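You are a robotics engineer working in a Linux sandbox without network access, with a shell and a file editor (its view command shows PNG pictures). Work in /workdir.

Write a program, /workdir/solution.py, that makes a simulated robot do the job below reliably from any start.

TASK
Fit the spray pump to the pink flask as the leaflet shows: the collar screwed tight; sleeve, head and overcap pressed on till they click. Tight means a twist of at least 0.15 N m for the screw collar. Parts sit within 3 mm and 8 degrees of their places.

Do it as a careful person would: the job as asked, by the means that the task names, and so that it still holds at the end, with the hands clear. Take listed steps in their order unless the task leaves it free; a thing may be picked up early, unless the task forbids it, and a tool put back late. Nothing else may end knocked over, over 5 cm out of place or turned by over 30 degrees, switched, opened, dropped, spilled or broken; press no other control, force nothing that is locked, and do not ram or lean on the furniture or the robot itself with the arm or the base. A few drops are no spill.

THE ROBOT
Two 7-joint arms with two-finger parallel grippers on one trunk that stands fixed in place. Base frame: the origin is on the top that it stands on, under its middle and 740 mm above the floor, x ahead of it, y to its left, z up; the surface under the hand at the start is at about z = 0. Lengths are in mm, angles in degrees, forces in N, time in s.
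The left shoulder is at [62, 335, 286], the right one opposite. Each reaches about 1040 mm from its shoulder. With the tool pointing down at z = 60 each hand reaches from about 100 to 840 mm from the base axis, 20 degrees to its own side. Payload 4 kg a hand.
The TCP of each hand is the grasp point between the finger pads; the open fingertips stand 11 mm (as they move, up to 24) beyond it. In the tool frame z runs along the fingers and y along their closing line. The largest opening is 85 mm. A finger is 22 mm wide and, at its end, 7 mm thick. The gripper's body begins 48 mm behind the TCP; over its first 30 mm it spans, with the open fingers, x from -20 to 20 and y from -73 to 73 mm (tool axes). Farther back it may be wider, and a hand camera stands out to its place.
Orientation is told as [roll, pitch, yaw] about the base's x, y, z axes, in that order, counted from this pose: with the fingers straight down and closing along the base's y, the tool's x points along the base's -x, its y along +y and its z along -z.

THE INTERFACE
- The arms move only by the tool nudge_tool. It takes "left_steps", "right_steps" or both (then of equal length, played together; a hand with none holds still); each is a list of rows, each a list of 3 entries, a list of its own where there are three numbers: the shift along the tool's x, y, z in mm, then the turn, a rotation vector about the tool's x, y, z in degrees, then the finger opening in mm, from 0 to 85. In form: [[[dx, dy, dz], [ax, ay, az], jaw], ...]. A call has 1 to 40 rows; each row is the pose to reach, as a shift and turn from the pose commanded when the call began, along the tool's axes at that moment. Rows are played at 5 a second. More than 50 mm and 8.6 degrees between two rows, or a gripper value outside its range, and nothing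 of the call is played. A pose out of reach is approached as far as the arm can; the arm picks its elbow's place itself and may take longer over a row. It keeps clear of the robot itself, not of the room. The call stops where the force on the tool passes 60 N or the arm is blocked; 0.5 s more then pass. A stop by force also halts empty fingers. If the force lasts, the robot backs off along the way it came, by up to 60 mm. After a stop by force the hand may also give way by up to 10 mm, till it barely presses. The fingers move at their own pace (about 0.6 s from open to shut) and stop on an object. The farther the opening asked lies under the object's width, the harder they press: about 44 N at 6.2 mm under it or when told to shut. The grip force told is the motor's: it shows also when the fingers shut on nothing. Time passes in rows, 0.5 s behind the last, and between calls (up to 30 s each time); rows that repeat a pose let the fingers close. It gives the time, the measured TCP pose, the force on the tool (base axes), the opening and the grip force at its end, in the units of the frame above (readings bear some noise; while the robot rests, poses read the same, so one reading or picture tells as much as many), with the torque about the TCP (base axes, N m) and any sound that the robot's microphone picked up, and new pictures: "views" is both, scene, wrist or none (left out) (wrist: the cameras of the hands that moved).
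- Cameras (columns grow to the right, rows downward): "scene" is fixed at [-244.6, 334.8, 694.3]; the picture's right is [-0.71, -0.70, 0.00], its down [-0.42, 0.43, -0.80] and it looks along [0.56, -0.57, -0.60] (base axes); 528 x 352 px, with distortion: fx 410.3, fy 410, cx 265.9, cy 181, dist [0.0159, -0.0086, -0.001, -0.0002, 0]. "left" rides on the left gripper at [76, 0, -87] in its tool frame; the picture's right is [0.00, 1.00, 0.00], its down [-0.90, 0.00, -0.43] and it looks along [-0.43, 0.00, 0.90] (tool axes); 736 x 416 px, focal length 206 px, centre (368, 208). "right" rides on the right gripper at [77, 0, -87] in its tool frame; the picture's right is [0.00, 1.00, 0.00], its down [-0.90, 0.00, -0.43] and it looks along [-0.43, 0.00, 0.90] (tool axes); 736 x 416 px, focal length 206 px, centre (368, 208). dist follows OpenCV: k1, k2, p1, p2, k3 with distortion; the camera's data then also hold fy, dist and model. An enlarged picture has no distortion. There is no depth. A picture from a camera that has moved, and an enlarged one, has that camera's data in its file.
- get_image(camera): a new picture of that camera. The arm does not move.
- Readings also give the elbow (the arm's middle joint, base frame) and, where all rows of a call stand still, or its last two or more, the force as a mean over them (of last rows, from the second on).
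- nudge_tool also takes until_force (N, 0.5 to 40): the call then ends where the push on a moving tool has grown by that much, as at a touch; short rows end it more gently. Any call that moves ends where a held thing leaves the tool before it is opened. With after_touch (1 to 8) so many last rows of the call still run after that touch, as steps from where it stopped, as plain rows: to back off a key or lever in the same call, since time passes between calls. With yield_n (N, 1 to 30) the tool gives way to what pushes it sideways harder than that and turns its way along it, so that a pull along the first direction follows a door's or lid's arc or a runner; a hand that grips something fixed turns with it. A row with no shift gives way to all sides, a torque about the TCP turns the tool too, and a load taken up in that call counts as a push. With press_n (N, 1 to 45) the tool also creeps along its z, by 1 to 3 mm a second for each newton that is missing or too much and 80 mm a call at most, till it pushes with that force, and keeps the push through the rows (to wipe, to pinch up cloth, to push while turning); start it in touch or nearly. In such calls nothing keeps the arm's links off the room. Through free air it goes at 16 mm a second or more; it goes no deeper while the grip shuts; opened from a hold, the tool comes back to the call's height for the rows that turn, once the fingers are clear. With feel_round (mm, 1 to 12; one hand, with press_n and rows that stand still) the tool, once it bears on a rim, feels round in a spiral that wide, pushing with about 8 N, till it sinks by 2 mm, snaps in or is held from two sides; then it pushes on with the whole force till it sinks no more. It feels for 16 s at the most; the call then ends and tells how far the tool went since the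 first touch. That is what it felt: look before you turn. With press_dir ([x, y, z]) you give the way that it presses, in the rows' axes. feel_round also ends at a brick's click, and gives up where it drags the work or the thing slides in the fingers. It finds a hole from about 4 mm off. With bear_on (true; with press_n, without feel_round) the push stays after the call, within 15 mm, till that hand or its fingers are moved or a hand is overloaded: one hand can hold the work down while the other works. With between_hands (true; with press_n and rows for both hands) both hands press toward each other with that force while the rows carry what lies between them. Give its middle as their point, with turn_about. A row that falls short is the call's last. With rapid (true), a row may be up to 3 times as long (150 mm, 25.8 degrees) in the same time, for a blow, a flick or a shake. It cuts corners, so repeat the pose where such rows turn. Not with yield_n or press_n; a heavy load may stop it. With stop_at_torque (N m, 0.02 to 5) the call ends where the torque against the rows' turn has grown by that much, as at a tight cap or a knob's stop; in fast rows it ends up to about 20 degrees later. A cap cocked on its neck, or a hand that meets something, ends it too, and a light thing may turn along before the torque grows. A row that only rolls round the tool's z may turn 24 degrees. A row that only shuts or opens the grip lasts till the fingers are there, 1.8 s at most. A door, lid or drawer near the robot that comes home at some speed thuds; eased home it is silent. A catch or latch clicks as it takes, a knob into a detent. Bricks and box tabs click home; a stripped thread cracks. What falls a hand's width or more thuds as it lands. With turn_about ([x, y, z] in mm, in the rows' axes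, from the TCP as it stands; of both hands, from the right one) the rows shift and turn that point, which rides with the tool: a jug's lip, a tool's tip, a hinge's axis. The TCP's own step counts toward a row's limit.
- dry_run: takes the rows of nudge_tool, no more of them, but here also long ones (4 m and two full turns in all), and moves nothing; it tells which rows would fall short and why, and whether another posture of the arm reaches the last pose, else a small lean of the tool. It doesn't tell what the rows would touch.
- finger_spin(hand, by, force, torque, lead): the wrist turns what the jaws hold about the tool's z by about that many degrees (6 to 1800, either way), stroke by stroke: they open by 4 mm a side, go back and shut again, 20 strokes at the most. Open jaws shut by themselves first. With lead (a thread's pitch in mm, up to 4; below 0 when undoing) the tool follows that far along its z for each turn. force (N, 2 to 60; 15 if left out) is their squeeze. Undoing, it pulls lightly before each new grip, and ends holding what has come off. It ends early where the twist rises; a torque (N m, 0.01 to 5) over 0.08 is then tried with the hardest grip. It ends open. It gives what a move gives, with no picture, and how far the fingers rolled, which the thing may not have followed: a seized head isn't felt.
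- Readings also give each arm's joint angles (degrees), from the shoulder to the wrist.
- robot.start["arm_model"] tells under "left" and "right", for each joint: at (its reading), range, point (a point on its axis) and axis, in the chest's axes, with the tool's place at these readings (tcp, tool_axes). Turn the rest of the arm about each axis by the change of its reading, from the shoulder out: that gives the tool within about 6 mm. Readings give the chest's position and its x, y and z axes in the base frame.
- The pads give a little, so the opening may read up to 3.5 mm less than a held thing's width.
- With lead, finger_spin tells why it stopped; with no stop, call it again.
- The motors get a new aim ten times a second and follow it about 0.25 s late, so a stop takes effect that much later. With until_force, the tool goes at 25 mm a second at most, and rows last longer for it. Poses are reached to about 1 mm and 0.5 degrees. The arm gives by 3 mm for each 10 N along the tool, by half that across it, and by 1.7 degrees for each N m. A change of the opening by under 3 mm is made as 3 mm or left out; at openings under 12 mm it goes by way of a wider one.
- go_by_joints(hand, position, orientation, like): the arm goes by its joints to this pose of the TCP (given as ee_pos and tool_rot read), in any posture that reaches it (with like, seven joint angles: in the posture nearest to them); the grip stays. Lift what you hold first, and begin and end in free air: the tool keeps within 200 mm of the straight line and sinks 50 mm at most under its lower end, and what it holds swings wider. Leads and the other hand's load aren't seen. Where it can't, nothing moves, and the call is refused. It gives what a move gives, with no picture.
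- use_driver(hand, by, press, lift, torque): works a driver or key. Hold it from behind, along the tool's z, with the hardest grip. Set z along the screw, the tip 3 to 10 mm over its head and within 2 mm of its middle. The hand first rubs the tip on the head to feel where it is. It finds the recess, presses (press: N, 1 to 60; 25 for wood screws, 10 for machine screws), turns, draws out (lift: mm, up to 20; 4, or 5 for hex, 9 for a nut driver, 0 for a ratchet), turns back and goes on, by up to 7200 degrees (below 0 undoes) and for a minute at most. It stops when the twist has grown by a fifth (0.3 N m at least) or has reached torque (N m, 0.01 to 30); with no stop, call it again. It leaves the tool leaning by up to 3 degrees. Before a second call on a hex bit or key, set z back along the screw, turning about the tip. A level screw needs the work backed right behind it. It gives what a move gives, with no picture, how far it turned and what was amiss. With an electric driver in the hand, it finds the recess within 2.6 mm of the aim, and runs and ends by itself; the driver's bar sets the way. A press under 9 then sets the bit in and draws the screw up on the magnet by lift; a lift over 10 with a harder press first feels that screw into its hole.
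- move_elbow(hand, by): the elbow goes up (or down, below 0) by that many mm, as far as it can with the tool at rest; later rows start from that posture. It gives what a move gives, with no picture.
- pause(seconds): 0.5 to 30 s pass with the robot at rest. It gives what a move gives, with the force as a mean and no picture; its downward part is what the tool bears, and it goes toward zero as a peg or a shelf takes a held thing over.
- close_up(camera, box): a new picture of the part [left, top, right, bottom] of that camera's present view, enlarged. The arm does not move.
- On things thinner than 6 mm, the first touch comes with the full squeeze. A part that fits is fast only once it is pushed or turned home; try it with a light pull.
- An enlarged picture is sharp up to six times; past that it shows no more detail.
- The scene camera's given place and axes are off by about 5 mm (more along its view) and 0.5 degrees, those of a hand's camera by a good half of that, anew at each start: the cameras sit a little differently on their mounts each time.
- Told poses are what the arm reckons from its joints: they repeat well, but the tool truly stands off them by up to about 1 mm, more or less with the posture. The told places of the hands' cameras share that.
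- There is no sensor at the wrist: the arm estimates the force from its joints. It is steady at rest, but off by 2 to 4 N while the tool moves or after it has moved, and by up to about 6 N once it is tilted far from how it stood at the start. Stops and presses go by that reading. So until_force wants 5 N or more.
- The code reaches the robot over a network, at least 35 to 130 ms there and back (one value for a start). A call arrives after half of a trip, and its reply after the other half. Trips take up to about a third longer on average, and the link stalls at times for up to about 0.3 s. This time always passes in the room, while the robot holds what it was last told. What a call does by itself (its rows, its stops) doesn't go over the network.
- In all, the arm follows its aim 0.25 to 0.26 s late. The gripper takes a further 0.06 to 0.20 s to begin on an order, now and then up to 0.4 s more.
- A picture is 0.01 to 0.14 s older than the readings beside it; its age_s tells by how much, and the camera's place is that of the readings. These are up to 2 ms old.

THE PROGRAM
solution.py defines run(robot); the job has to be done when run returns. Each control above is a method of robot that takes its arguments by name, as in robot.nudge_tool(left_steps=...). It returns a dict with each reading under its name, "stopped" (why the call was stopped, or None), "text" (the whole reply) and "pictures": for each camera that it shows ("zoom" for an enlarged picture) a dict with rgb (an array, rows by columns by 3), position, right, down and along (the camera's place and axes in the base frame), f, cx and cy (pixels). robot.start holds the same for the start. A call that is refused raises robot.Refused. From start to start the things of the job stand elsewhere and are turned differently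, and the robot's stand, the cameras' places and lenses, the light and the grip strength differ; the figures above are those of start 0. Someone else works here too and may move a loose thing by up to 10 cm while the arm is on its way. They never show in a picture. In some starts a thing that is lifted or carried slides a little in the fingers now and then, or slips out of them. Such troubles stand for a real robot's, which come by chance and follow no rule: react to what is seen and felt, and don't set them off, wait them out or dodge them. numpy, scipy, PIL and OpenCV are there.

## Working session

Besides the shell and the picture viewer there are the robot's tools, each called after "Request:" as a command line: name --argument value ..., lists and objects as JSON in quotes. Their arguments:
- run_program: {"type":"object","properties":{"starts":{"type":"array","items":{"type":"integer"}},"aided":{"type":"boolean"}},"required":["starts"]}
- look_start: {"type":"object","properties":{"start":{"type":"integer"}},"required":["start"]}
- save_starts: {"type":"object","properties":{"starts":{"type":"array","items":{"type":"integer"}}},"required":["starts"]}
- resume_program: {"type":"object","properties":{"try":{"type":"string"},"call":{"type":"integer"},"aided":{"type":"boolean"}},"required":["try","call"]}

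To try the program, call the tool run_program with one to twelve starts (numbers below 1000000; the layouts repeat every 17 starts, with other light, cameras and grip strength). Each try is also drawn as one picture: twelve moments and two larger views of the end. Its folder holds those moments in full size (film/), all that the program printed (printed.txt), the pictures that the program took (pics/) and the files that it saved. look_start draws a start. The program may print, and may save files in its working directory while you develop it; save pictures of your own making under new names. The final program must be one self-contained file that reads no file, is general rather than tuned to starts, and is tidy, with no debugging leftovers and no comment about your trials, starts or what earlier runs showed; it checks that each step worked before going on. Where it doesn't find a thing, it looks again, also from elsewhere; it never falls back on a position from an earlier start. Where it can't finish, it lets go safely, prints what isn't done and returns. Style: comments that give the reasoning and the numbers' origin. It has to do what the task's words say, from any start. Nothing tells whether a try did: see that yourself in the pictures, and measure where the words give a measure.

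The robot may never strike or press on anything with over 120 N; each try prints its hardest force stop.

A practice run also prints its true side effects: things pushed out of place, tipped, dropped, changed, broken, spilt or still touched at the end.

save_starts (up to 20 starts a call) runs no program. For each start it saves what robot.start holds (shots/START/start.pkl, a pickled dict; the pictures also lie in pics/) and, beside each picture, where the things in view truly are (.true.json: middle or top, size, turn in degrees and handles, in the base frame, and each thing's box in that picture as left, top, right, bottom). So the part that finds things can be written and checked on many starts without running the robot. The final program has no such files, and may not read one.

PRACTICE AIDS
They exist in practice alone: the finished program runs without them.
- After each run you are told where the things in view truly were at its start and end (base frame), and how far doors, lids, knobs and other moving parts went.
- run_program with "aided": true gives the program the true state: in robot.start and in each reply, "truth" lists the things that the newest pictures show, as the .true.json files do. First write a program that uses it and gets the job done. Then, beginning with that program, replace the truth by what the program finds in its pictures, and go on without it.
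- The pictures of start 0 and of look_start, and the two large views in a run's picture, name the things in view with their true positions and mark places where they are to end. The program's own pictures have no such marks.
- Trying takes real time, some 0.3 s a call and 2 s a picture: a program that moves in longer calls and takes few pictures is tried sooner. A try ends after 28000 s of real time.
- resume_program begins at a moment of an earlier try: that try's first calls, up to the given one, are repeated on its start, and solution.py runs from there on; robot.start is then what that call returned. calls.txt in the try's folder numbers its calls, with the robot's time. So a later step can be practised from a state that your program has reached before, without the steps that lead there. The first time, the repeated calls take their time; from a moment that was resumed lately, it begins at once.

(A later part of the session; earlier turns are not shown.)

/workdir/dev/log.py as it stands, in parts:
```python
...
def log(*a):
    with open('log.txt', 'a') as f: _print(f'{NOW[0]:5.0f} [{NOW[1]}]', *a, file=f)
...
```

Request:
run_program --starts '[0,1,2,3,5,7,11,12]' --aided true

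```text
start 0: the program ran to its end; ended at 1112 s after 761 calls; force stops 0; side effects: none; picture: runs/019_start0/film.png
truly, at the start (base frame, mm): neck seal middle [237.0, 129.0, 5.0], turned 41.0 degrees; pump body middle [302.0, 201.0, 54.0], turned -82.0 degrees; pump spring middle [330.0, -210.0, 9.0], turned -87.0 degrees; pump piston middle [320.0, 64.0, 30.0], turned -82.0 degrees; screw collar middle [236.0, -340.0, 13.0], turned -33.0 degrees; collar sleeve middle [236.0, -462.0, 11.0], turned -110.0 degrees; spray head middle [201.0, 32.0, 7.0], turned -144.0 degrees; spray overcap middle [382.0, -177.0, 21.0], turned 67.0 degrees; leaflet middle [569.0, -53.0, 133.0], turned -88.0 degrees; square spray flask middle [300.0, -100.0, 58.0], turned -90.0 degrees; closure holder middle [290.0, -320.0, 9.0], turned -90.0 degrees; pump holder middle [311.0, 134.0, 41.0], turned -82.0 degrees
truly, at the end (base frame, mm): pump spring middle [300.0, -100.0, 95.0], turned -28.0 degrees; collar sleeve middle [300.0, -100.0, 106.0], turned -30.0 degrees; spray overcap middle [300.0, -100.0, 124.0], turned 88.0 degrees; closure holder middle [290.0, -320.0, 9.0], turned -90.0 degrees; pump holder middle [311.0, 134.0, 41.0], turned -83.0 degrees; leaflet middle [569.0, -53.0, 133.0], turned -88.0 degrees
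Trying again, as the right hand did not get where it should.

start 1: the program ran to its end; ended at 1236 s after 779 calls; force stops 0; side effects: none; picture: runs/019_start1/film.png
truly, at the start (base frame, mm): neck seal middle [326.0, 252.0, 5.0], turned 110.0 degrees; pump body middle [261.0, 320.0, 54.0], turned -111.0 degrees; pump spring middle [157.0, 71.0, 9.0], turned 103.0 degrees; pump piston middle [211.0, 191.0, 30.0], turned -111.0 degrees; screw collar middle [211.0, 112.0, 13.0], turned -135.0 degrees; collar sleeve middle [222.0, -91.0, 11.0], turned 104.0 degrees; spray head middle [154.0, -4.0, 7.0], turned 14.0 degrees; spray overcap middle [173.0, -216.0, 21.0], turned 50.0 degrees; square spray flask middle [250.0, 0.0, 58.0], turned -90.0 degrees; leaflet middle [508.0, 131.0, 133.0], turned -82.0 degrees; pump holder middle [236.0, 257.0, 41.0], turned -111.0 degrees; closure holder middle [240.0, -220.0, 9.0], turned -90.0 degrees
truly, at the end (base frame, mm): neck seal middle [250.0, 0.0, 105.0], turned 98.0 degrees; pump body middle [250.0, -1.0, 66.0], turned -170.0 degrees; pump piston middle [250.0, 0.0, 118.0], turned 124.0 degrees; screw collar middle [250.0, 0.0, 107.0], turned 17.0 degrees; collar sleeve middle [250.0, 0.0, 106.0], turned 109.0 degrees; spray overcap middle [250.0, 0.0, 124.0], turned 86.0 degrees; leaflet middle [508.0, 131.0, 133.0], turned -82.0 degrees; pump holder middle [236.0, 257.0, 41.0], turned -111.0 degrees

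start 2: the program ran to its end; ended at 1020 s after 681 calls; force stops 0; side effects: none; picture: runs/019_start2/film.png
truly, at the start (base frame, mm): neck seal middle [417.0, 214.0, 5.0], turned -134.0 degrees; pump body middle [302.0, 272.0, 54.0], turned -96.0 degrees; pump piston middle [287.0, 134.0, 30.0], turned -96.0 degrees; screw collar middle [262.0, 76.0, 13.0], turned -25.0 degrees; collar sleeve middle [408.0, -181.0, 11.0], turned -24.0 degrees; spray head middle [193.0, -285.0, 19.0], turned -90.0 degrees; spray overcap middle [226.0, -154.0, 18.0], turned 170.0 degrees; pump holder middle [295.0, 204.0, 41.0], turned -96.0 degrees; leaflet middle [617.0, -107.0, 133.0], turned -104.0 degrees; square spray flask middle [350.0, -50.0, 58.0], turned -90.0 degrees; closure holder middle [213.0, -282.0, 9.0], turned -87.0 degrees
truly, at the end (base frame, mm): neck seal middle [350.0, -51.0, 105.0], turned -175.0 degrees; pump body middle [350.0, -51.0, 66.0], turned -150.0 degrees; pump piston middle [350.0, -51.0, 118.0], turned -120.0 degrees; screw collar middle [350.0, -50.0, 107.0], turned 125.0 degrees; collar sleeve middle [350.0, -50.0, 106.0], turned -3.0 degrees; spray overcap middle [350.0, -50.0, 124.0], turned 4.0 degrees; pump holder middle [295.0, 204.0, 41.0], turned -96.0 degrees; leaflet middle [617.0, -107.0, 133.0], turned -104.0 degrees

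start 3: the program ran to its end; ended at 2488 s after 1486 calls; force stops 0; side effects: none; picture: runs/019_start3/film.png
truly, at the start (base frame, mm): neck seal middle [276.0, 174.0, 5.0], turned -76.0 degrees; pump body middle [360.0, 375.0, 54.0], turned -107.0 degrees; pump spring middle [374.0, 272.0, 3.0], turned -53.0 degrees; pump piston middle [319.0, 242.0, 30.0], turned -107.0 degrees; screw collar middle [247.0, -146.0, 13.0], turned 54.0 degrees; collar sleeve middle [424.0, -194.0, 11.0], turned -171.0 degrees; spray head middle [430.0, -14.0, 7.0], turned 78.0 degrees; spray overcap middle [276.0, -14.0, 21.0], turned 139.0 degrees; square spray flask middle [350.0, 50.0, 58.0], turned -90.0 degrees; closure holder middle [340.0, -170.0, 9.0], turned -90.0 degrees; leaflet middle [580.0, 71.0, 133.0], turned -98.0 degrees; pump holder middle [339.0, 309.0, 41.0], turned -107.0 degrees
truly, at the end (base frame, mm): neck seal middle [350.0, 51.0, 105.0], turned -96.0 degrees; pump body middle [350.0, 51.0, 66.0], turned -151.0 degrees; screw collar middle [350.0, 50.0, 107.0], turned -79.0 degrees; collar sleeve middle [350.0, 50.0, 106.0], turned -121.0 degrees; spray head middle [350.0, 51.0, 131.0], turned -90.0 degrees; spray overcap middle [350.0, 50.0, 124.0], turned 133.0 degrees; pump holder middle [339.0, 309.0, 41.0], turned -107.0 degrees; leaflet middle [580.0, 71.0, 133.0], turned -98.0 degrees; closure holder middle [340.0, -170.0, 9.0], turned -90.0 degrees
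Trying again, as the right hand did not get where it should.
Trying again, as there is no way to take the spring.
Trying again, as there is no way to take the spring.
Trying again, as the left hand did not get where it should.

start 5: the program ran to its end; ended at 1039 s after 706 calls; force stops 0; side effects: none; picture: runs/019_start5/film.png
truly, at the start (base frame, mm): neck seal middle [228.0, -76.0, 5.0], turned -111.0 degrees; pump body middle [205.0, 169.0, 54.0], turned -117.0 degrees; pump spring middle [359.0, 146.0, 9.0], turned -109.0 degrees; screw collar middle [388.0, -306.0, 17.0], turned -46.0 degrees; collar sleeve middle [218.0, -354.0, 11.0], turned 125.0 degrees; spray head middle [262.0, -399.0, 7.0], turned -40.0 degrees; spray overcap middle [235.0, -163.0, 21.0], turned -77.0 degrees; leaflet middle [547.0, -122.0, 133.0], turned -87.0 degrees; square spray flask middle [300.0, -50.0, 58.0], turned -90.0 degrees; closure holder middle [342.0, -289.0, 9.0], turned -89.0 degrees
truly, at the end (base frame, mm): pump spring middle [301.0, -51.0, 95.0], turned -115.0 degrees; screw collar middle [300.0, -50.0, 107.0], turned -71.0 degrees; collar sleeve middle [300.0, -50.0, 106.0], turned 174.0 degrees; spray overcap middle [300.0, -50.0, 124.0], turned -61.0 degrees; leaflet middle [547.0, -122.0, 133.0], turned -87.0 degrees; closure holder middle [342.0, -289.0, 9.0], turned -89.0 degrees

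start 7: the program ran to its end; ended at 831 s after 528 calls; force stops 0; side effects: none; picture: runs/019_start7/film.png
truly, at the start (base frame, mm): neck seal middle [577.0, 37.0, 5.0], turned 99.0 degrees; pump body middle [875.0, -22.0, 54.0], turned -174.0 degrees; pump spring middle [692.0, -55.0, 9.0], turned -24.0 degrees; pump piston middle [738.0, -37.0, 30.0], turned -174.0 degrees; screw collar middle [715.0, 51.0, 13.0], turned -129.0 degrees; collar sleeve middle [524.0, -108.0, 11.0], turned -102.0 degrees; spray head middle [526.0, -12.0, 7.0], turned -124.0 degrees; spray overcap middle [291.0, -110.0, 21.0], turned -158.0 degrees; leaflet middle [587.0, -255.0, 133.0], turned 176.0 degrees; closure holder middle [380.0, -40.0, 9.0], turned -180.0 degrees; square spray flask middle [600.0, -50.0, 58.0], turned 180.0 degrees
truly, at the end (base frame, mm): neck seal middle [601.0, -50.0, 105.0], turned 92.0 degrees; pump body middle [270.0, 87.0, 6.0], turned 39.0 degrees; pump spring middle [692.0, -55.0, 9.0], turned -24.0 degrees; pump piston middle [737.0, -37.0, 30.0], turned -174.0 degrees; screw collar middle [715.0, 51.0, 13.0], turned -129.0 degrees; collar sleeve middle [524.0, -108.0, 11.0], turned -102.0 degrees; spray head middle [526.0, -12.0, 7.0], turned -124.0 degrees; spray overcap middle [291.0, -110.0, 21.0], turned -158.0 degrees; leaflet middle [587.0, -255.0, 133.0], turned 176.0 degrees
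Trying again, as the fingers did not close on the seal.
Trying again, as there is no way to carry the part.
Stopped, as the pump body is nowhere to be seen. Not fitted: pump body, spring, piston, collar, sleeve, head, overcap.

start 11: the program ran to its end; ended at 1331 s after 720 calls; force stops 0; side effects: none; picture: runs/019_start11/film.png
truly, at the start (base frame, mm): neck seal middle [337.0, 322.0, 5.0], turned 33.0 degrees; pump body middle [218.0, 333.0, 54.0], turned -111.0 degrees; pump piston middle [169.0, 204.0, 30.0], turned -111.0 degrees; screw collar middle [233.0, 81.0, 13.0], turned 3.0 degrees; collar sleeve middle [202.0, -193.0, 11.0], turned -81.0 degrees; spray head middle [327.0, -9.0, 6.0], turned -90.0 degrees; spray overcap middle [381.0, -181.0, 21.0], turned 74.0 degrees; square spray flask middle [300.0, 50.0, 58.0], turned -90.0 degrees; leaflet middle [559.0, 26.0, 133.0], turned -98.0 degrees; pump holder middle [194.0, 269.0, 41.0], turned -111.0 degrees; closure holder middle [250.0, -195.0, 9.0], turned -115.0 degrees
truly, at the end (base frame, mm): neck seal middle [300.0, 50.0, 105.0], turned -10.0 degrees; pump body middle [300.0, 50.0, 66.0], turned -165.0 degrees; screw collar middle [300.0, 50.0, 107.0], turned -140.0 degrees; collar sleeve middle [300.0, 50.0, 106.0], turned 55.0 degrees; spray head middle [327.0, -9.0, 6.0], turned -90.0 degrees; spray overcap middle [381.0, -181.0, 21.0], turned 74.0 degrees
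Trying again, as the left hand did not get where it should.
Trying again, as the fingers met something beside the head.
Trying again, as the fingers met something beside the head.
Trying again, as the fingers met something beside the head.
Trying again, as the fingers met something beside the head.
Trying again, as the fingers met something beside the head.
Trying again, as the fingers met something beside the head.
Trying again, as the fingers met something beside the head.
Stopped, as the head does not go home. Not fitted: head, overcap.

start 12: the program crashed; ended at 385 s after 273 calls; force stops 0; side effects: none; picture: runs/019_start12/film.png
truly, at the start (base frame, mm): neck seal middle [423.0, 7.0, 5.0], turned -148.0 degrees; pump body middle [394.0, 350.0, 54.0], turned -127.0 degrees; pump spring middle [251.0, -23.0, 9.0], turned -84.0 degrees; screw collar middle [337.0, -254.0, 14.0], turned 105.0 degrees; collar sleeve middle [416.0, 56.0, 11.0], turned -68.0 degrees; spray head middle [252.0, -264.0, 7.0], turned 161.0 degrees; spray overcap middle [356.0, -54.0, 18.0], turned -6.0 degrees; leaflet middle [615.0, 20.0, 133.0], turned -83.0 degrees; square spray flask middle [350.0, 50.0, 58.0], turned -90.0 degrees; closure holder middle [367.0, -184.0, 9.0], turned -70.0 degrees; pump holder middle [352.0, 296.0, 41.0], turned -127.0 degrees
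truly, at the end (base frame, mm): neck seal middle [502.0, 409.0, 5.0], turned -95.0 degrees; pump body middle [394.0, 350.0, 54.0], turned -127.0 degrees; screw collar middle [337.0, -254.0, 14.0], turned 105.0 degrees; collar sleeve middle [416.0, 56.0, 11.0], turned -68.0 degrees; spray head middle [252.0, -264.0, 7.0], turned 161.0 degrees; spray overcap middle [356.0, -54.0, 18.0], turned -6.0 degrees; pump holder middle [352.0, 296.0, 41.0], turned -127.0 degrees; closure holder middle [367.0, -184.0, 9.0], turned -70.0 degrees; square spray flask middle [350.0, 50.0, 58.0], turned -90.0 degrees; leaflet middle [615.0, 20.0, 133.0], turned -83.0 degrees
Trying again, as the seal sits too deep in the fingers.
Stopped, as the seal is nowhere to be seen. Not fitted: seal, pump body, spring, piston, collar, sleeve, head, overcap.
Traceback (most recent call last):
  File "solution.py", line 2265, in run
    try: _run(Spy(robot))
         ~~~~^^^^^^^^^^^^
  File "solution.py", line 2153, in run
    fitter.withdraw((fitter.loose or PARTS)[0])
    ~~~~~~~~~~~~~~~^^^^^^^^^^^^^^^^^^^^^^^^^^^^
  File "solution.py", line 2216, in g
    try: r = f(*a, **k)
             ~^^^^^^^^^
  File "solution.py", line 1863, in withdraw
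    self.let_go(arm)
    ~~~~~~~~~~~^^^^^
  File "solution.py", line 1820, in let_go
    arm.set_jaw(max(self.opening, arm.opening + 5))
    ~~~~~~~~~~~^^^^^^^^^^^^^^^^^^^^^^^^^^^^^^^^^^^^
  File "solution.py", line 1243, in set_jaw
    self.play([self.pose])
    ~~~~~~~~~^^^^^^^^^^^^^
  File "solution.py", line 2244, in play
    r = _play(s, poses, rest, **o)
  File "solution.py", line 1186, in play
    reply = self.read(self.robot.nudge_tool(
                      ~~~~~~~~~~~~~~~~~~~~~^
  File "solution.py", line 2176, in call
    try: r = getattr(s.r, name)(**kw)
             ~~~~~~~~~~~~~~~~~~^^^^^^
Refused: 90.1 is not a number from 0 to 85
```

```bash
cd /workdir
cat > dev/L <<'EOF'
#!/bin/bash
# L run from to  -> log lines between sim times, without dry_run/recognise noise
awk -v a=${2:-0} -v b=${3:-99999} '$1+0>=a && $1+0<=b && $2 ~ /^\[/' /workdir/runs/$1/log.txt | grep -v -E "${4:-dry_run|recognise|colour|sharpen|fit_in_hand|rehome}" | sed -E 's/ +/ /g; s/\[ /[/g; s/([0-9])\. /\1 /g; s/\.0([],])/\1/g' | cut -c1-${W:-190}
EOF
chmod +x dev/L; dev/L 019_start2 760 1020; grep -h -A0 -E "bore|EMPTY" runs/019_*/log.txt
```

```text
 772 [494] take head G(right held<[12.85 0 30.39] ax[-0.5 0 -0.87]> spin270 open23) -> None w12.7 ([198 -285.4 81.3] t30.1 y-0) T[193, -285, 56] tilt0 z[49, 63] yaw-90.0 
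 776 [496] carry right [24] 17.00 -> ([353.16 -46.94 159.5 ] t29.7 y45) 
 786 [503] ! nudge_tool left hand out of reach, approached as far as the arm can: row 5 (row 5: the arm would meet the other arm; short by 29.0 mm and 0.0 degrees)
 789 [505] align right head -> ([354.06 -47.4 158.96] t29.6 y45) now([352.7 -47 177.5] t29.6 y45) held<[12.48 -0.26 30.39] ax[-0.49 0 -0.87]> T[349, -50, 152] tilt0 z[145, 159] yaw-45.0 
 800 [514] slip right -> 0.30 
 801 [515] [353.8 -46.8 164.4] F[1.5 0.3 4 ]
 802 [516] [353.8 -47 163 ] F[1.4 -0.1 6.9]
 803 [517] [354.3 -46.6 162.3] F[1.2 0.2 9.7]
 804 [518] [355 -47.2 160.9] F[0.9 0.4 12.5]
 805 [519] [354.9 -47.3 161 ] F[1.3 1.1 7.1]
 805 [519] insert right head ([354.06 -47.4 158.96] t29.6 y45) -> True at[354.9 -47.3 161 ] F[1.3 1.1 7.1] T[351, -51, 135] tilt0 z[128, 142] yaw-45.0 
 814 [527] inspect head -> <[350.85 -48.74 126.7 ] ax[0.01 0 1 ]> T[351, -51, 135] tilt0 z[128, 142] yaw-45.0 
 823 [533] label_side -> 179.23 
 825 [536] nozzle_in -> [0.72 -131.50] T[351, -51, 135] tilt0 z[128, 142] yaw-45.0 
 830 [539] nozzle_in -> [0.68 -133.68] T[351, -51, 135] tilt0 z[128, 142] yaw-45.0 
 830 [539] nozzle <[350.85 -48.74 126.7 ] ax[0.01 0 1 ]> 179.23 -> -133.68 T[351, -51, 135] tilt0 z[128, 142] yaw-45.0 
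 846 [551] reach_down head <[350.85 -48.74 126.7 ] ax[0.01 0 1 ]> 23.00 4 -> right T[351, -51, 135] tilt0 z[128, 142] yaw-45.0 
 857 [558] nozzle_in -> [0.23 177.71] T[351, -52, 136] tilt0 z[129, 143] yaw-92.0 
 860 [561] nozzle_in -> [0.03 -64.51] T[351, -52, 136] tilt0 z[129, 143] yaw-92.0 
 865 [564] nozzle_in -> [0.02 79.99] T[351, -52, 136] tilt0 z[129, 143] yaw-92.0 
 868 [567] nozzle_in -> [0.04 -35.03] T[351, -52, 136] tilt0 z[129, 143] yaw-92.0 
 872 [570] nozzle_in -> [0.70 -184.33] T[351, -52, 136] tilt0 z[129, 143] yaw-92.0 
 875 [573] nozzle_in -> [0.66 178.00] T[351, -52, 136] tilt0 z[129, 143] yaw-92.0 
 875 [573] nozzle <[350.85 -48.74 126.7 ] ax[0.01 0 1 ]> 179.23 -> 178.00 T[351, -52, 136] tilt0 z[129, 143] yaw-92.0 
 888 [585] reach_down head <[350.85 -48.74 126.7 ] ax[0.01 0 1 ]> 0 16.05 -> right T[351, -52, 136] tilt1 z[129, 143] yaw-92.0 
 889 [586] [351.8 -52.3 166.7] F[-0.8 -0.1 10.5]
 890 [587] [352 -51.9 165.9] F[-0.4 0.4 12.8]
 891 [588] [352.4 -52.2 165 ] F[-0.8 0.5 14.7]
 892 [589] ! nudge_tool heard: snap
 892 [589] [351.1 -52.8 161.5] F[-0.7 0.7 12.5]
 893 [590] [350.7 -52.5 159.9] F[-0.4 0.6 15.1]
 894 [591] [351.3 -52.7 159 ] F[-0.6 1.1 17.2]
 895 [592] [351.8 -52.8 158.1] F[0.6 1.9 17.7]
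 896 [593] [351.4 -52.6 159.2] F[0.6 1.3 14.4]
 898 [594] press head <[350.85 -48.74 126.7 ] ax[0.01 0 1 ]> -> None T[350, -50, 131] tilt4 z[123, 138] yaw-93.0 
 904 [600] inspect head -> <[350.16 -49.29 122.26] ax[-0.03 0.04 1 ]> T[350, -50, 131] tilt4 z[123, 138] yaw-93.0 
 904 [600] install head -> None T[350, -50, 131] tilt4 z[123, 138] yaw-93.0 cpu30
 910 [606] examine overcap [232.89 -156.87 19 ] -> <[222.6 -174.17 18.6 ] ax[0.18 0.98 -0 ]> T[226, -154, 18] tilt90 z[-7, 43] 
 938 [621] take overcap G(left held<[20.05 0 21.41] ax[-0.97 0 -0.26]> spin6 open47) -> None w37.2 ([229.2 -149.6 71.2] t15.8 y-99) T[227, -154, 55] tilt90 z[30, 80] 
 945 [624] carry left [24] 44.00 -> ([354.01 -34.81 131.12] t75.3 y75) 
 956 [633] align left overcap -> ([354.49 -35.75 131.12] t75.0 y74) now([354.8 -34.7 174.3] t75.4 y76) held<[21.12 -0.51 21.18] ax[-0.97 0 -0.26]> T[350, -50, 169] tilt1 z[149, 190] 
 964 [637] [354.7 -35 152.4] F[-1 2.7 5.3]
 966 [638] [354.6 -36 144.4] F[-0.9 4.7 5.2]
 967 [640] slip left -> 0.00 
 971 [642] insert left overcap ([354.49 -35.75 131.12] t75.0 y74) -> True at[354.2 -35 131.6] F[-0.9 2 5.4] T[350, -50, 127] tilt0 z[106, 147] 
 982 [650] inspect overcap -> <[350.85 -49.75 105.12] ax[-0 0 1.]> T[350, -50, 125] tilt0 z[105, 146] 
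 997 [662] reach_down overcap <[350.85 -49.75 105.12] ax[-0 0 1.]> 10 43.02 -> left T[350, -50, 125] tilt0 z[105, 146] 
 998 [663] [351.4 -50 170.7] F[-1.2 0 0.6]
 999 [664] [351.2 -50 170 ] F[-1.9 -0.7 2.6]
 1000 [665] [351.2 -50.1 169.8] F[-1.3 -0.2 7.2]
 1000 [666] [351.6 -50.7 169.6] F[-1.8 0.2 10.7]
 1002 [667] [351.8 -50.6 169.5] F[-2.1 0.2 13.8]
 1002 [668] [351.7 -50.4 169.3] F[-2 0.2 18.4]
 1003 [669] ! nudge_tool heard: snap
 1003 [669] [351.6 -50.8 168.4] F[-2 -0.1 20.8]
 1004 [670] [351.3 -50.4 168.7] F[0.2 -2.2 10.5]
 1006 [671] press overcap <[350.85 -49.75 105.12] ax[-0 0 1.]> -> None T[350, -50, 124] tilt0 z[104, 145] 
 1012 [677] inspect overcap -> <[350.83 -50.02 104.03] ax[0 -0 1.]> T[350, -50, 124] tilt0 z[104, 145] 
 1012 [677] install overcap -> None T[350, -50, 124] tilt0 z[104, 145] cpu7
 1020 [681] withdraw seal -> None T[350, -51, 105] tilt0 z[100, 110] 
 1020 [681] END cpu 71.597045852
  308 [224]    bore [47.1  48.51 49.7  50.62 51.88] 254.68838500976562 1.0
  308 [224] EMPTY False
--
  386 [273]    bore [ 32.55  34.48  42.72 114.78 151.83] 253.5697021484375 0.5841392649903289
--
  348 [241]    bore [40.95 41.66 42.22 43.23 44.9 ] 250.9080352783203 0.9516441005802708
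  348 [241] EMPTY False
--
  490 [328]    bore [ 38.4   39.41 108.25 168.45 209.14] 253.76300048828125 0.4661508704061896
--
  334 [221]    bore [33.87 35.3  36.31 37.29 38.97] 212.3788299560547 0.9903288201160542
  334 [221] EMPTY False
--
  414 [270]    bore [ 28.16  29.48  36.   125.71 156.13] 218.63772583007812 0.5261121856866537
--
  311 [219]    bore [54.27 55.47 56.32 57.24 58.32] 253.97393798828125 0.9806576402321083
  311 [219] EMPTY False
--
  376 [268]    bore [ 38.57  40.73  96.89 176.15 204.17] 239.99342346191406 0.48549323017408125
--
  316 [225]    bore [49.04 50.81 51.98 53.31 55.  ] 254.5647735595703 0.9961315280464217
  316 [225] EMPTY False
--
 1076 [660]    bore [ 39.25  40.7   61.54 140.47 160.84] 248.96978759765625 0.5241779497098646
--
  320 [223]    bore [26.5  28.87 30.48 31.78 33.38] 205.56459045410156 1.0
  320 [223] EMPTY False
--
  388 [271]    bore [ 26.17  27.77  40.06 100.96 139.94] 201.47244262695312 0.5299806576402321
```

```bash
cd /workdir; for s in 0 1 3 5; do echo == $s; W=150 dev/L 019_start$s | awk '/take head/{p=1} /install head/{print; p=0} p' | grep -v -E "carry|slip|reach_down|nozzle <|align|^ [0-9]+ \[[0-9]+\] \[" ; done
```

```text
== 0
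 896 [590] take head G(right held<[0 0 26.47] ax[0 0 -1.]> spin336 open23) -> None w12.9 ([200.9 32.1 64.2] t0.1 y66) T[201, 32, 44] tilt0 z[37, 51] y
 924 [614] insert right head ([300.65 -100.54 153.46] t0.6 y45) -> True at[301.1 -100.1 155.5] F[1.7 0.5 10 ] T[301, -100, 135] tilt0 z[128, 143] yaw-
 934 [622] inspect head -> <[300.6 -99.4 129.39] ax[0.01 0.03 1 ]> T[301, -100, 136] tilt2 z[129, 144] yaw-165.0 
 942 [628] label_side -> 179.80 
 944 [631] nozzle_in -> [0.31 -249.74] T[301, -100, 136] tilt2 z[129, 144] yaw-165.0 
 948 [634] nozzle_in -> [0.67 105.21] T[301, -100, 136] tilt2 z[129, 144] yaw-165.0 
 971 [651] nozzle_in -> [0.73 -180.53] T[301, -100, 138] tilt1 z[130, 145] yaw-89.0 
 993 [672] ! nudge_tool heard: snap
 996 [674] press head <[300.6 -99.4 129.39] ax[0.01 0.03 1 ]> -> None T[301, -99, 131] tilt2 z[123, 138] yaw-90.0 
 1002 [680] inspect head -> <[300.49 -98.7 123.75] ax[-0.01 0.03 1 ]> T[301, -99, 131] tilt2 z[123, 138] yaw-90.0 
 1002 [680] install head -> None T[301, -99, 131] tilt2 z[123, 138] yaw-90.0 cpu5
== 1
 995 [607] take head G(left held<[0 0 26.47] ax[0 0 -1.]> spin198 open23) -> None w12.9 ([153.4 -4.2 63.7] t0.2 y-72) T[153, -4, 44] tilt0 z[37, 51] y
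 1022 [630] insert left head ([249.62 -0.41 152.62] t0.3 y-60) -> True at[249.7 -0.5 152.8] F[3.3 2 7.9] T[250, 0, 133] tilt0 z[126, 140] yaw25.0 
 1033 [638] inspect head -> <[248.55 -0.13 127.41] ax[0 -0 1.]> T[249, 0, 134] tilt0 z[127, 141] yaw25.0 
 1040 [644] label_side -> 180.42 
 1042 [647] nozzle_in -> [0.02 -224.78] T[249, 0, 134] tilt0 z[127, 141] yaw25.0 
 1046 [650] nozzle_in -> [0.69 -64.66] T[249, 0, 134] tilt0 z[127, 141] yaw25.0 
 1078 [669] nozzle_in -> [0.67 181.01] T[249, -1, 135] tilt3 z[127, 142] yaw-90.0 
 1097 [686] ! nudge_tool heard: snap
 1100 [688] press head <[248.55 -0.13 127.41] ax[0 -0 1.]> -> None T[250, 0, 132] tilt1 z[125, 139] yaw-90.0 
 1107 [694] inspect head -> <[248.46 -0.12 124.89] ax[0.01 -0 1 ]> T[250, 0, 132] tilt1 z[125, 139] yaw-90.0 
 1107 [694] install head -> None T[250, 0, 132] tilt1 z[125, 139] yaw-90.0 cpu5
== 3
 1669 [1012] take head G(right held<[0 0 26.47] ax[0 0 -1.]> spin312 open23) -> None w12.8 ([430.9 -14.2 64.2] t0.4 y42) T[430, -14, 44] tilt0 z[37, 5
 1697 [1037] insert right head ([350.99 50.11 153.28] t0.3 y45) -> True at[350.7 50.2 156 ] F[-0.9 1 8.9] T[350, 50, 136] tilt0 z[129, 143] yaw79.0 
 1701 [1039] ! nudge_tool heard: thud
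 1707 [1045] inspect head -> None T[190, -84, 6] tilt90 z[-3, 16] yaw168.0 
 1751 [1056] examine head [350.79 49.67 138.96] -> None T[190, -84, 6] tilt90 z[-3, 16] yaw168.0 cpu110
 1841 [1112] survey -> None flask[350.71 48.63 270.07] walls[347.79 48.85 270.83] leaflet[575.76 83.44 262.6 ] pump holder[339.06 306.72 252.95] closu
 1856 [1118] examine head [191.23 -84.22 7 ] -> <[191.46 -76.72 6.5 ] ax[-0.2 -0.98 0 ]> T[190, -84, 6] tilt90 z[-3, 16] yaw168.0 cpu3
 1885 [1132] take head G(left held<[13 0 19.8] ax[-1 0 -0.]> spin0 open23) -> None w12.8 ([188.5 -91 63.7] t0.1 y78) T[190, -84, 44] tilt90 z[35, 53] 
 1917 [1156] insert left head ([354.52 68.92 140.81] t89.7 y68) -> True at[354.6 68.4 143.5] F[-1.3 -1 1 ] T[349, 50, 136] tilt1 z[129, 143] yaw-139.0
 1919 [1157] ! nudge_tool heard: thud
 1929 [1164] inspect head -> None T[217, -241, 6] tilt90 z[-2, 14] yaw116.0 
 1968 [1173] examine head [350.79 49.67 138.96] -> None T[217, -241, 6] tilt90 z[-2, 14] yaw116.0 cpu102
 2028 [1200] survey -> None flask[350.38 48.14 270.45] walls[347.79 48.85 270.83] leaflet[575.76 83.44 262.6 ] pump holder[339.77 306.65 253.11] closu
 2038 [1206] examine head [216.89 -242.05 7 ] -> <[211.38 -243.92 6.5 ] ax[0.9 0.44 -0 ]> T[217, -241, 6] tilt90 z[-2, 14] yaw116.0 cpu3
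 2074 [1221] take head G(left held<[13 0 19.8] ax[-1 0 -0.]> spin0 open23) -> None w12.5 ([222.6 -239.7 63.6] t0.4 y-154) T[217, -242, 44] tilt90 z[36
 2106 [1243] insert left head ([355.09 68.85 139.24] t90.0 y166) -> True at[354.3 68.6 142.1] F[-2.3 -1.1 4.1] T[349, 50, 136] tilt1 z[129, 143] yaw-3
 2108 [1244] ! nudge_tool heard: thud, thud
 2118 [1251] inspect head -> None T[181, 99, 6] tilt90 z[-2, 14] yaw132.0 
 2158 [1260] examine head [350.79 49.67 138.96] -> None T[181, 99, 6] tilt90 z[-2, 14] yaw132.0 cpu108
 2216 [1286] survey -> None flask[349.97 47.8 270.15] walls[347.79 48.85 270.83] leaflet[575.76 83.44 262.6 ] pump holder[339.37 306.59 253.16] closur
 2231 [1294] examine head [178.8 95.91 7 ] -> <[175.58 92.59 6.5 ] ax[0.74 0.67 0 ]> T[181, 99, 6] tilt90 z[-2, 14] yaw132.0 
 2260 [1309] take head G(left held<[13 0 22.14] ax[-1 0 -0.]> spin12 open23) -> None w12.8 ([187.8 97.8 65.4] t12.3 y-138) T[181, 98, 43] tilt90 z[35,
 2299 [1337] insert left head ([355.69 72.05 139.01] t89.4 y81) -> True at[355.6 71.7 141 ] F[-0.9 -1.9 0 ] T[350, 49, 136] tilt3 z[129, 143] yaw-106.
 2311 [1345] inspect head -> <[350.23 47.31 129.03] ax[0.01 0.01 1 ]> T[350, 49, 136] tilt1 z[129, 143] yaw-106.0 
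 2318 [1351] label_side -> 180.15 
 2320 [1354] nozzle_in -> [0.74 -196.66] T[350, 49, 136] tilt1 z[129, 143] yaw-106.0 
 2345 [1373] nozzle_in -> [0.73 -180.44] T[350, 49, 136] tilt2 z[129, 143] yaw-90.0 
 2367 [1393] ! nudge_tool heard: snap
 2370 [1395] press head <[350.23 47.31 129.03] ax[0.01 0.01 1 ]> -> None T[350, 51, 131] tilt3 z[124, 138] yaw-89.0 
 2375 [1401] inspect head -> <[350.5 49.32 123.64] ax[0.04 -0.01 1 ]> T[350, 51, 131] tilt3 z[124, 138] yaw-89.0 
 2375 [1401] install head -> None T[350, 51, 131] tilt3 z[124, 138] yaw-89.0 cpu371
== 5
 799 [520] take head G(right held<[7.28 0 26.61] ax[-0.26 0 -0.97]> spin252 open23) -> None w12.8 ([262.9 -399 64.6] t14.9 y-18) T[262, -399, 44] tilt
 826 [542] insert right head ([300.5 -49.78 154 ] t15.2 y45) -> True at[299.9 -49.4 156.4] F[1 -0.4 7 ] T[299, -50, 136] tilt0 z[129, 143] yaw24.0 
 835 [550] inspect head -> <[298.94 -49.14 129.21] ax[-0.01 -0 1 ]> T[299, -50, 136] tilt1 z[129, 143] yaw24.0 
 842 [556] label_side -> 179.95 
 844 [559] nozzle_in -> [0.04 -133.09] T[299, -50, 136] tilt1 z[129, 143] yaw24.0 
 848 [562] nozzle_in -> [0.73 -66.43] T[299, -50, 136] tilt1 z[129, 143] yaw24.0 
 876 [580] nozzle_in -> [0.73 -179.42] T[298, -49, 137] tilt2 z[130, 144] yaw-90.0 
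 898 [601] ! nudge_tool heard: snap
 901 [603] press head <[298.94 -49.14 129.21] ax[-0.01 -0 1 ]> -> None T[301, -50, 132] tilt5 z[124, 140] yaw-91.0 
 907 [609] inspect head -> <[300.63 -49.57 125.03] ax[0.09 -0 1 ]> T[301, -50, 132] tilt5 z[124, 140] yaw-91.0 
 907 [609] install head -> None T[301, -50, 132] tilt5 z[124, 140] yaw-91.0 cpu5
```

```bash
cd /workdir; dev/L 019_start12 120 400 "dry_run|colour|rehome" | head -40
```

```text
 122 [79] survey [4] -> None flask[349.33 50.31 269.96] walls[345.88 53.09 270.23] leaflet[610.63 23.54 277.44] pump holder[351.76 296.2 232.23] closure holder[366.04 -184.19 109.52]
 137 [87] recognise -> [A(125 0.71 <[423.36 8.39 0.45] ax[0 0 1.]>) A(29 0.37 <[423.39 8.3 9.91] ax[-0 0 -1.]>)] T[423, 7, 5] tilt0 z[0, 10] 
 137 [87] examine seal [422.58 5.87 6 ] -> <[423.36 8.39 0 ] ax[0 0 1.]> T[423, 7, 5] tilt0 z[0, 10] 
 142 [91] sharpen left seal <[423.36 8.39 0 ] ax[0 0 1.]> -> <[423.06 8.41 0 ] ax[0 -0 1.]> T[423, 7, 5] tilt0 z[0, 10] 
 158 [102] take seal G(left held<[-1 0 28.69] ax[0 0 -1.]> spin222 open32) -> None w21.6 ([424 8.1 65 ] t0.1 y-48) T[424, 8, 41] tilt0 z[36, 46] 
 161 [104] carry left [24] 15.50 -> ([350.61 50.1 132.9 ] t0.1 y-45) 
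 171 [113] fit_in_hand -> [<[350.06 51.71 121.78] ax[0.01 -0.01 1 ]> 0.65 [0.67 1.54 -0.46]] T[350, 50, 127] tilt0 z[122, 132] 
 171 [113] align left seal -> ([350.13 50.02 131.27] t0.8 y-45) now([350.4 50.1 149 ] t0.2 y-45) held<[-1.47 -0.95 27.21] ax[0.01 -0 -1 ]> T[350, 50, 127] tilt0 z[122, 132] 
 171 [113] insert left seal ([350.13 50.02 131.27] t0.8 y-45) RAISED Trouble('the seal sits too deep in the fingers') T[350, 50, 127] tilt0 z[122, 132]
 171 [113] PRINT Trying again, as the seal sits too deep in the fingers.
 177 [116] carry left [18] 45 RAISED Trouble('there is no way to carry the part')
 177 [116] set_down left seal [18] RAISED Trouble('there is no way to carry the part') T[460, 349, 379] tilt0 z[374, 384]
 179 [118] carry left [36] 45 RAISED Trouble('there is no way to carry the part')
 179 [118] set_down left seal [36] RAISED Trouble('there is no way to carry the part') T[460, 349, 378] tilt0 z[373, 383]
 179 [118] withdraw seal -> None T[460, 349, 378] tilt0 z[373, 383] 
 186 [124] recognise -> [A(-22 0.11 <[417.76 30.99 7.57] ax[0.77 -0.64 0 ]>) A(-23 0.09 <[428.44 27.87 9.83] ax[-0.78 0.62 -0 ]>)] T[300, -52, 61] tilt0 z[56, 66] 
 186 [124] examine seal [423.36 8.39 5 ] -> None T[300, -52, 61] tilt0 z[56, 66] cpu3
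 219 [150] survey -> None flask[349.72 50.31 269.71] walls[345.88 53.09 270.23] leaflet[610.63 23.54 277.44] pump holder[352.47 296.42 232.72] closure holder[366.09 -184 289.5 ]
 286 [208] survey -> None flask[349.33 50.35 270.14] walls[345.88 53.09 270.23] leaflet[610.63 23.54 277.44] pump holder[352.6 295.61 232.44] closure holder[365.91 -183.58 289.61]
 329 [236] survey -> None flask[349.22 50.36 269.84] walls[345.88 53.09 270.23] leaflet[610.63 23.54 277.44] pump holder[351.84 296.16 232.21] closure holder[365.78 -183.9 289.81]
 367 [264] survey -> None flask[349.33 50.11 269.98] walls[345.88 53.09 270.23] leaflet[610.63 23.54 277.44] pump holder[351.76 295.97 232.55] closure holder[366.11 -183.93 289.53]
 367 [264] install seal RAISED Missing('the seal is nowhere to be seen') T[459, 351, 399] tilt1 z[394, 405]
 367 [264] PRINT Stopped, as the seal is nowhere to be seen. Not fitted: seal, pump body, spring, piston, collar, sleeve, head, overcap.
 375 [267] carry left [18] 45 -> ([500.7 409.28 27.23] t0.8 y10) 
 384 [272] set_down left seal [18] -> None T[502, 409, 5] tilt0 z[0, 10] 
 384 [273] ! REFUSED nudge_tool 90.1 is not a number from 0 to 85
 384 [273] withdraw seal RAISED Refused('90.1 is not a number from 0 to 85') T[502, 409, 5] tilt0 z[0, 10]
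 384 [273] Traceback (most recent call last):
```

```bash
cd /workdir; W=215 dev/L 019_start7 120 640 "colour|rehome|fit_in|slip" | grep -v -E '^ [0-9]+ \[[0-9]+\] \[' | awk '!/dry_run/{print; n=0} /dry_run/{if(n++<1)print}' | head -50
```

```text
 133 [88] survey [4] -> None flask[599.27 -49.12 179.92] walls[601.22 -52.57 179.94] leaflet[560.88 -252.84 175.97] pump holder[806.48 -28.68 185.73] closure holder[379.18 -38.09 -0.07]
 143 [94] recognise -> [A(132 0.73 <[577.41 37.28 0.16] ax[-0 0 1.]>) A(41 0.41 <[577.41 37.2 9.64] ax[0 0 -1.]>)] T[577, 37, 5] tilt0 z[0, 10] 
 143 [94] examine seal [577.2 38.12 6 ] -> <[577.41 37.28 0 ] ax[-0 0 1.]> T[577, 37, 5] tilt0 z[0, 10] 
 154 [100] sharpen right seal <[577.41 37.28 0 ] ax[-0 0 1.]> -> <[577.11 36.63 0 ] ax[0 0 1.]> T[577, 37, 5] tilt0 z[0, 10] 
 169 [110] take seal G(right held<[0 0 28.69] ax[0 0 -1.]> spin306 open32) RAISED Trouble('the fingers did not close on the seal') T[639, 47, 5] tilt0 z[0, 10]
 169 [110] PRINT Trying again, as the fingers did not close on the seal.
 177 [114] withdraw seal -> None T[639, 47, 5] tilt0 z[0, 10] 
 183 [120] recognise -> [A(-38 0.09 <[580.88 21.19 9 ] ax[0.62 -0.73 0.29]>) A(-40 0.08 <[585.32 13.45 14.28] ax[-0.61 0.74 -0.3 ]>)] T[639, 47, 5] tilt0 z[0, 10] 
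 183 [120] examine seal [577.41 37.28 5 ] -> None T[639, 47, 5] tilt0 z[0, 10] cpu3
 224 [152] survey -> None flask[599.12 -49.41 179.79] walls[601.22 -52.57 179.94] leaflet[560.88 -252.84 175.97] pump holder[806.83 -28.93 185.85] closure holder[377.99 -38.53 179.92]
 235 [158] recognise -> [A(123 0.70 <[639.21 47.63 0.07] ax[0 0 1.]>) A(35 0.39 <[639.27 47.42 9.59] ax[0 -0 -1.]>)] T[639, 47, 5] tilt0 z[0, 10] 
 235 [158] examine seal [638.12 49.48 6 ] -> <[639.21 47.63 0 ] ax[0 0 1.]> T[639, 47, 5] tilt0 z[0, 10] 
 240 [162] sharpen left seal <[639.21 47.63 0 ] ax[0 0 1.]> -> <[639.07 48.1 0 ] ax[0 0 1.]> T[639, 47, 5] tilt0 z[0, 10] 
 257 [173] take seal G(left held<[0 0 28.69] ax[0 0 -1.]> spin246 open32) -> None w22.0 ([638.6 48.6 66 ] t0.1 y-24) T[639, 49, 42] tilt0 z[37, 47] 
 260 [175] carry left [24] 15.50 -> ([599.93 -50.76 133.5 ] t0.1 y-30) 
 275 [184] align left seal -> ([599.4 -50.26 133.19] t0.5 y-30) now([600.9 -51.1 149.1] t0.2 y-30) held<[0.29 -1.19 28.62] ax[0.01 -0 -1 ]> T[601, -51, 125] tilt0 z[120, 130] 
 293 [199] insert left seal ([599.4 -50.26 133.19] t0.5 y-30) -> True at[600 -50.4 133.2] F[0.1 0.5 6.9] T[600, -50, 110] tilt0 z[104, 115] 
 302 [207] inspect seal -> <[601.19 -50.34 104.58] ax[-0 -0.01 1 ]> T[600, -51, 110] tilt0 z[104, 115] 
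 305 [210] sharpen left seal <[601.19 -50.34 104.58] ax[-0 -0.01 1 ]> -> <[600.96 -50.05 104.58] ax[-0 -0.01 1 ]> T[600, -51, 110] tilt0 z[104, 115] 
 317 [219] reach_down seal <[601.19 -50.34 104.58] ax[-0 -0.01 1 ]> 12 12.08 -> left T[600, -51, 110] tilt0 z[104, 115] 
 328 [228] press seal <[601.19 -50.34 104.58] ax[-0 -0.01 1 ]> -> None T[601, -50, 105] tilt0 z[100, 110] 
 333 [234] inspect seal -> <[601.11 -50.01 100.18] ax[-0.01 -0.01 1 ]> T[601, -50, 105] tilt0 z[100, 110] 
 333 [234] install seal -> None T[601, -50, 105] tilt0 z[100, 110] cpu14
 345 [242] recognise -> [A(116 0.73 <[875.22 -22.8 7.82] ax[-0 -0 1.]>) A(-12 0.13 <[874.41 -22.79 102.99] ax[0 0 -1.]>)] T[875, -22, 54] tilt1 z[8, 100] 
 345 [242] examine pump body [876.18 -23.18 92 ] -> <[875.22 -22.8 8 ] ax[-0 -0 1.]> T[875, -22, 54] tilt1 z[8, 100] 
 350 [246] sharpen right pump body <[875.22 -22.8 8 ] ax[-0 -0 1.]> -> <[874.45 -22.93 8 ] ax[-0 -0 1.]> T[875, -22, 54] tilt1 z[8, 100] 
 372 [258] take pump body G(right held<[-45.57 0 96.15] ax[0.5 0 -0.87]> spin288 open31) -> None w20.9 ([865.4 -26.7 224.3] t30.1 y19) T[875, -23, 165] tilt1 z[119, 211] 
 372 [258] carry right [24] 98.00 RAISED Trouble('there is no way to carry the part')
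 372 [258] PRINT Trying again, as there is no way to carry the part.
 374 [259] ! nudge_tool right hand out of reach, approached as far as the arm can: row 2 (row 2: joint 4 at its end (1 is at the shoulder); short by 8.0 mm and 0.0 degrees)
 374 [259] carry right [36] 45 RAISED Trouble('there is no way to carry the part')
 374 [259] set_down right pump body [36] RAISED Trouble('there is no way to carry the part') T[875, -23, 172] tilt1 z[126, 218]
 374 [259] carry right [18] 45 RAISED Trouble('there is no way to carry the part')
 374 [259] set_down right pump body [18] RAISED Trouble('there is no way to carry the part') T[875, -23, 172] tilt1 z[126, 218]
 375 [260] ! nudge_tool right hand out of reach, approached as far as the arm can: row 1 (row 1: joint 4 at its end (1 is at the shoulder); short by 23.0 mm and 0.0 degrees)
 379 [261] withdraw pump body -> None T[439, -350, 343] tilt29 z[297, 390] 
 389 [267] recognise -> [A(-1 0.27 <[877.31 -29.24 90.31] ax[-0 -0 -1.]>) A(-31 0.15 <[877.53 -30.81 -5.56] ax[0 0 1.]>)] T[764, -21, 89] tilt38 z[44, 134] cpu7
 389 [267] examine pump body [875.22 -22.8 54 ] -> None T[764, -21, 89] tilt38 z[44, 134] cpu7
 398 [268] ! nudge_tool right hand out of reach, approached as far as the arm can: row 6 (row 6: joint 4 at its end (1 is at the shoulder); short by 38.0 mm and 0.0 degrees)
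 407 [272] look NONE left [1184.34 8.41 0 ]
 411 [274] look NONE right [1183.7 -161.59 0 ]
 481 [329] survey -> None flask[598.76 -49.91 179.66] walls[601.22 -52.57 179.94] leaflet[560.88 -252.84 175.97] pump holder[806.38 -28.66 186.16] closure holder[378.59 -38.46 180.01]
 481 [330] ! dry_run left hand would fall short: row 24, 25 (row 24: joint 6, 7 at its end (1 is at the shoulder); short by 9.0 mm and 129.0 degrees; another posture of the arm reaches the last pose)
 505 [338] recognise -> [A(26 0.43 <[601.37 -2.73 32.4 ] ax[-0.95 -0.06 -0.3 ]>) A(7 0.34 <[521.61 -6.26 12.7 ] ax[0.98 0.01 0.18]>)] T[474, -79, 66] tilt46 z[24, 108] 
 512 [341] recognise -> [A(-28 0.20 <[445.39 -10.02 11.27] ax[1 -0 0.]>) A(-52 0.10 <[535.99 -9.51 6.96] ax[-1 -0.02 -0 ]>)] T[505, -60, 81] tilt52 z[44, 118] cpu4
 512 [341] examine pump body [526.14 -11.67 11 ] -> None T[505, -60, 81] tilt52 z[44, 118] cpu8
 518 [342] ! nudge_tool right hand out of reach, approached as far as the arm can: row 4 (row 4: joint 6 at its end (1 is at the shoulder); short by 21.0 mm and 1.0 degrees)
 537 [355] ! nudge_tool right hand out of reach, approached as far as the arm can: row 3 (row 3: joint 6 at its end (1 is at the shoulder); short by 6.0 mm and 0.0 degrees)
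 562 [375] survey -> None flask[599.32 -49.12 180.07] walls[601.22 -52.57 179.94] leaflet[560.88 -252.84 175.97] pump holder[806.42 -29.67 186.16] closure holder[379.21 -38.06 -0.08]
 578 [383] recognise -> [A(34 0.50 <[603.1 -2.35 31.69] ax[-0.95 -0.07 -0.29]>) A(16 0.39 <[522.07 -6.17 10.48] ax[0.99 -0.02 0.14]>)] T[474, -77, 66] tilt46 z[24, 108] 
```

```bash
cd /workdir; for s in 0 3 11; do echo == $s; grep -B5 -E "PRINT Trying again, as the (left|right) hand" runs/019_start$s/log.txt | grep -v -E "colour|recognise" | sed -E 's/ +/ /g' | cut -c1-260; done
```

```text
== 0
 392 [279] examine piston [320.32 65.31 23. ] -> <[320.54 64.16 16. ] ax[-0. 0. 1.]> T[320.0, 64.0, 30.0] tilt0 z[16.0, 44.0] 
 401 [285] sharpen right piston <[320.54 64.16 16. ] ax[-0. 0. 1.]> -> <[320.24 64.7 16. ] ax[-0. 0. 1.]> T[320.0, 64.0, 30.0] tilt0 z[16.0, 44.0] 
 419 [297] ! nudge_tool stopped in row 6 (right hand): the held thing left the tool; the commanded pose is now the measured one
 419 [297] take piston G(right held<[ 0. 0. 38.17] ax[ 0. 0. -1.]> spin324 open17) RAISED Trouble('the right hand did not get where it should') T[320.0, 65.0, 30.0] tilt1 z[16.0, 44.0]
 419 [297] PRINT Trying again, as the right hand did not get where it should.
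== 3
 501 [327] examine spring [201.16 108.82 3.4 ] -> <[201.63 99.06 5.31] ax[ 0.05 0.99 -0.12]> T[201.0, 110.0, 3.0] tilt90 z[-1.0, 8.0] cpu5
 512 [330] rehome left -> None 
 517 [333] sharpen right spring <[202.53 116.9 3.08] ax[-0.05 -0.99 0.12]> -> <[203.39 118.64 3.08] ax[-0.06 -0.99 0.12]> T[201.0, 110.0, 3.0] tilt90 z[-1.0, 8.0] 
 532 [344] ! nudge_tool stopped in row 3 (right hand): the held thing left the tool; the commanded pose is now the measured one
 532 [344] take spring G(right held<[19.03 0. 25.58] ax[-0.97 0. -0.26]> spin0 open16) RAISED Trouble('the right hand did not get where it should') T[203.0, 110.0, 3.0] tilt90 z[-1.0, 7.0]
 532 [344] PRINT Trying again, as the right hand did not get where it should.
--
 1164 [724] examine collar [ 245.17 -148.19 12. ] -> <[ 247.68 -146.36 0. ] ax[-0. 0. 1.]> T[247.0, -146.0, 13.0] tilt0 z[0.0, 25.0] 
 1176 [730] sharpen left collar <[ 247.68 -146.36 0. ] ax[-0. 0. 1.]> -> <[ 247.27 -147.47 0. ] ax[-0. -0. 1.]> T[247.0, -146.0, 13.0] tilt0 z[0.0, 25.0] 
 1195 [742] take collar G(left held<[ 0. 0. 30.9] ax[ 0. 0. -1.]> spin204 open37) -> None w27.3 ([ 246.4 -147.3 68.4] t0.3 y-66) T[246.0, -146.0, 50.0] tilt0 z[37.0, 62.0] 
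 1196 [744] ! nudge_tool stopped in row 5 (left hand): the held thing left the tool; the commanded pose is now the measured one
 1196 [744] carry left [24] 42.00 RAISED Trouble('the left hand did not get where it should')
 1196 [744] PRINT Trying again, as the left hand did not get where it should.
== 11
 720 [422] examine sleeve [ 207.94 -194.09 12. ] -> <[ 202.12 -193. 0. ] ax[-0. 0. 1.]> T[202.0, -193.0, 11.0] tilt0 z[0.0, 23.0] 
 735 [428] sharpen left sleeve <[ 202.12 -193. 0. ] ax[-0. 0. 1.]> -> <[ 202.76 -192.18 -0. ] ax[-0. 0. 1.]> T[202.0, -193.0, 11.0] tilt0 z[0.0, 23.0] 
 752 [438] take sleeve G(left held<[ 1.56 0. 31.83] ax[ 0. 0. -1.]> spin246 open42) -> None w31.6 ([ 201.5 -191.9 68.9] t0.0 y-24) T[203.0, -192.0, 48.0] tilt0 z[37.0, 60.0] 
 754 [440] ! nudge_tool stopped in row 7 (left hand): the held thing left the tool; the commanded pose is now the measured one
 754 [440] carry left [24] 47.00 RAISED Trouble('the left hand did not get where it should')
 754 [440] PRINT Trying again, as the left hand did not get where it should.
```

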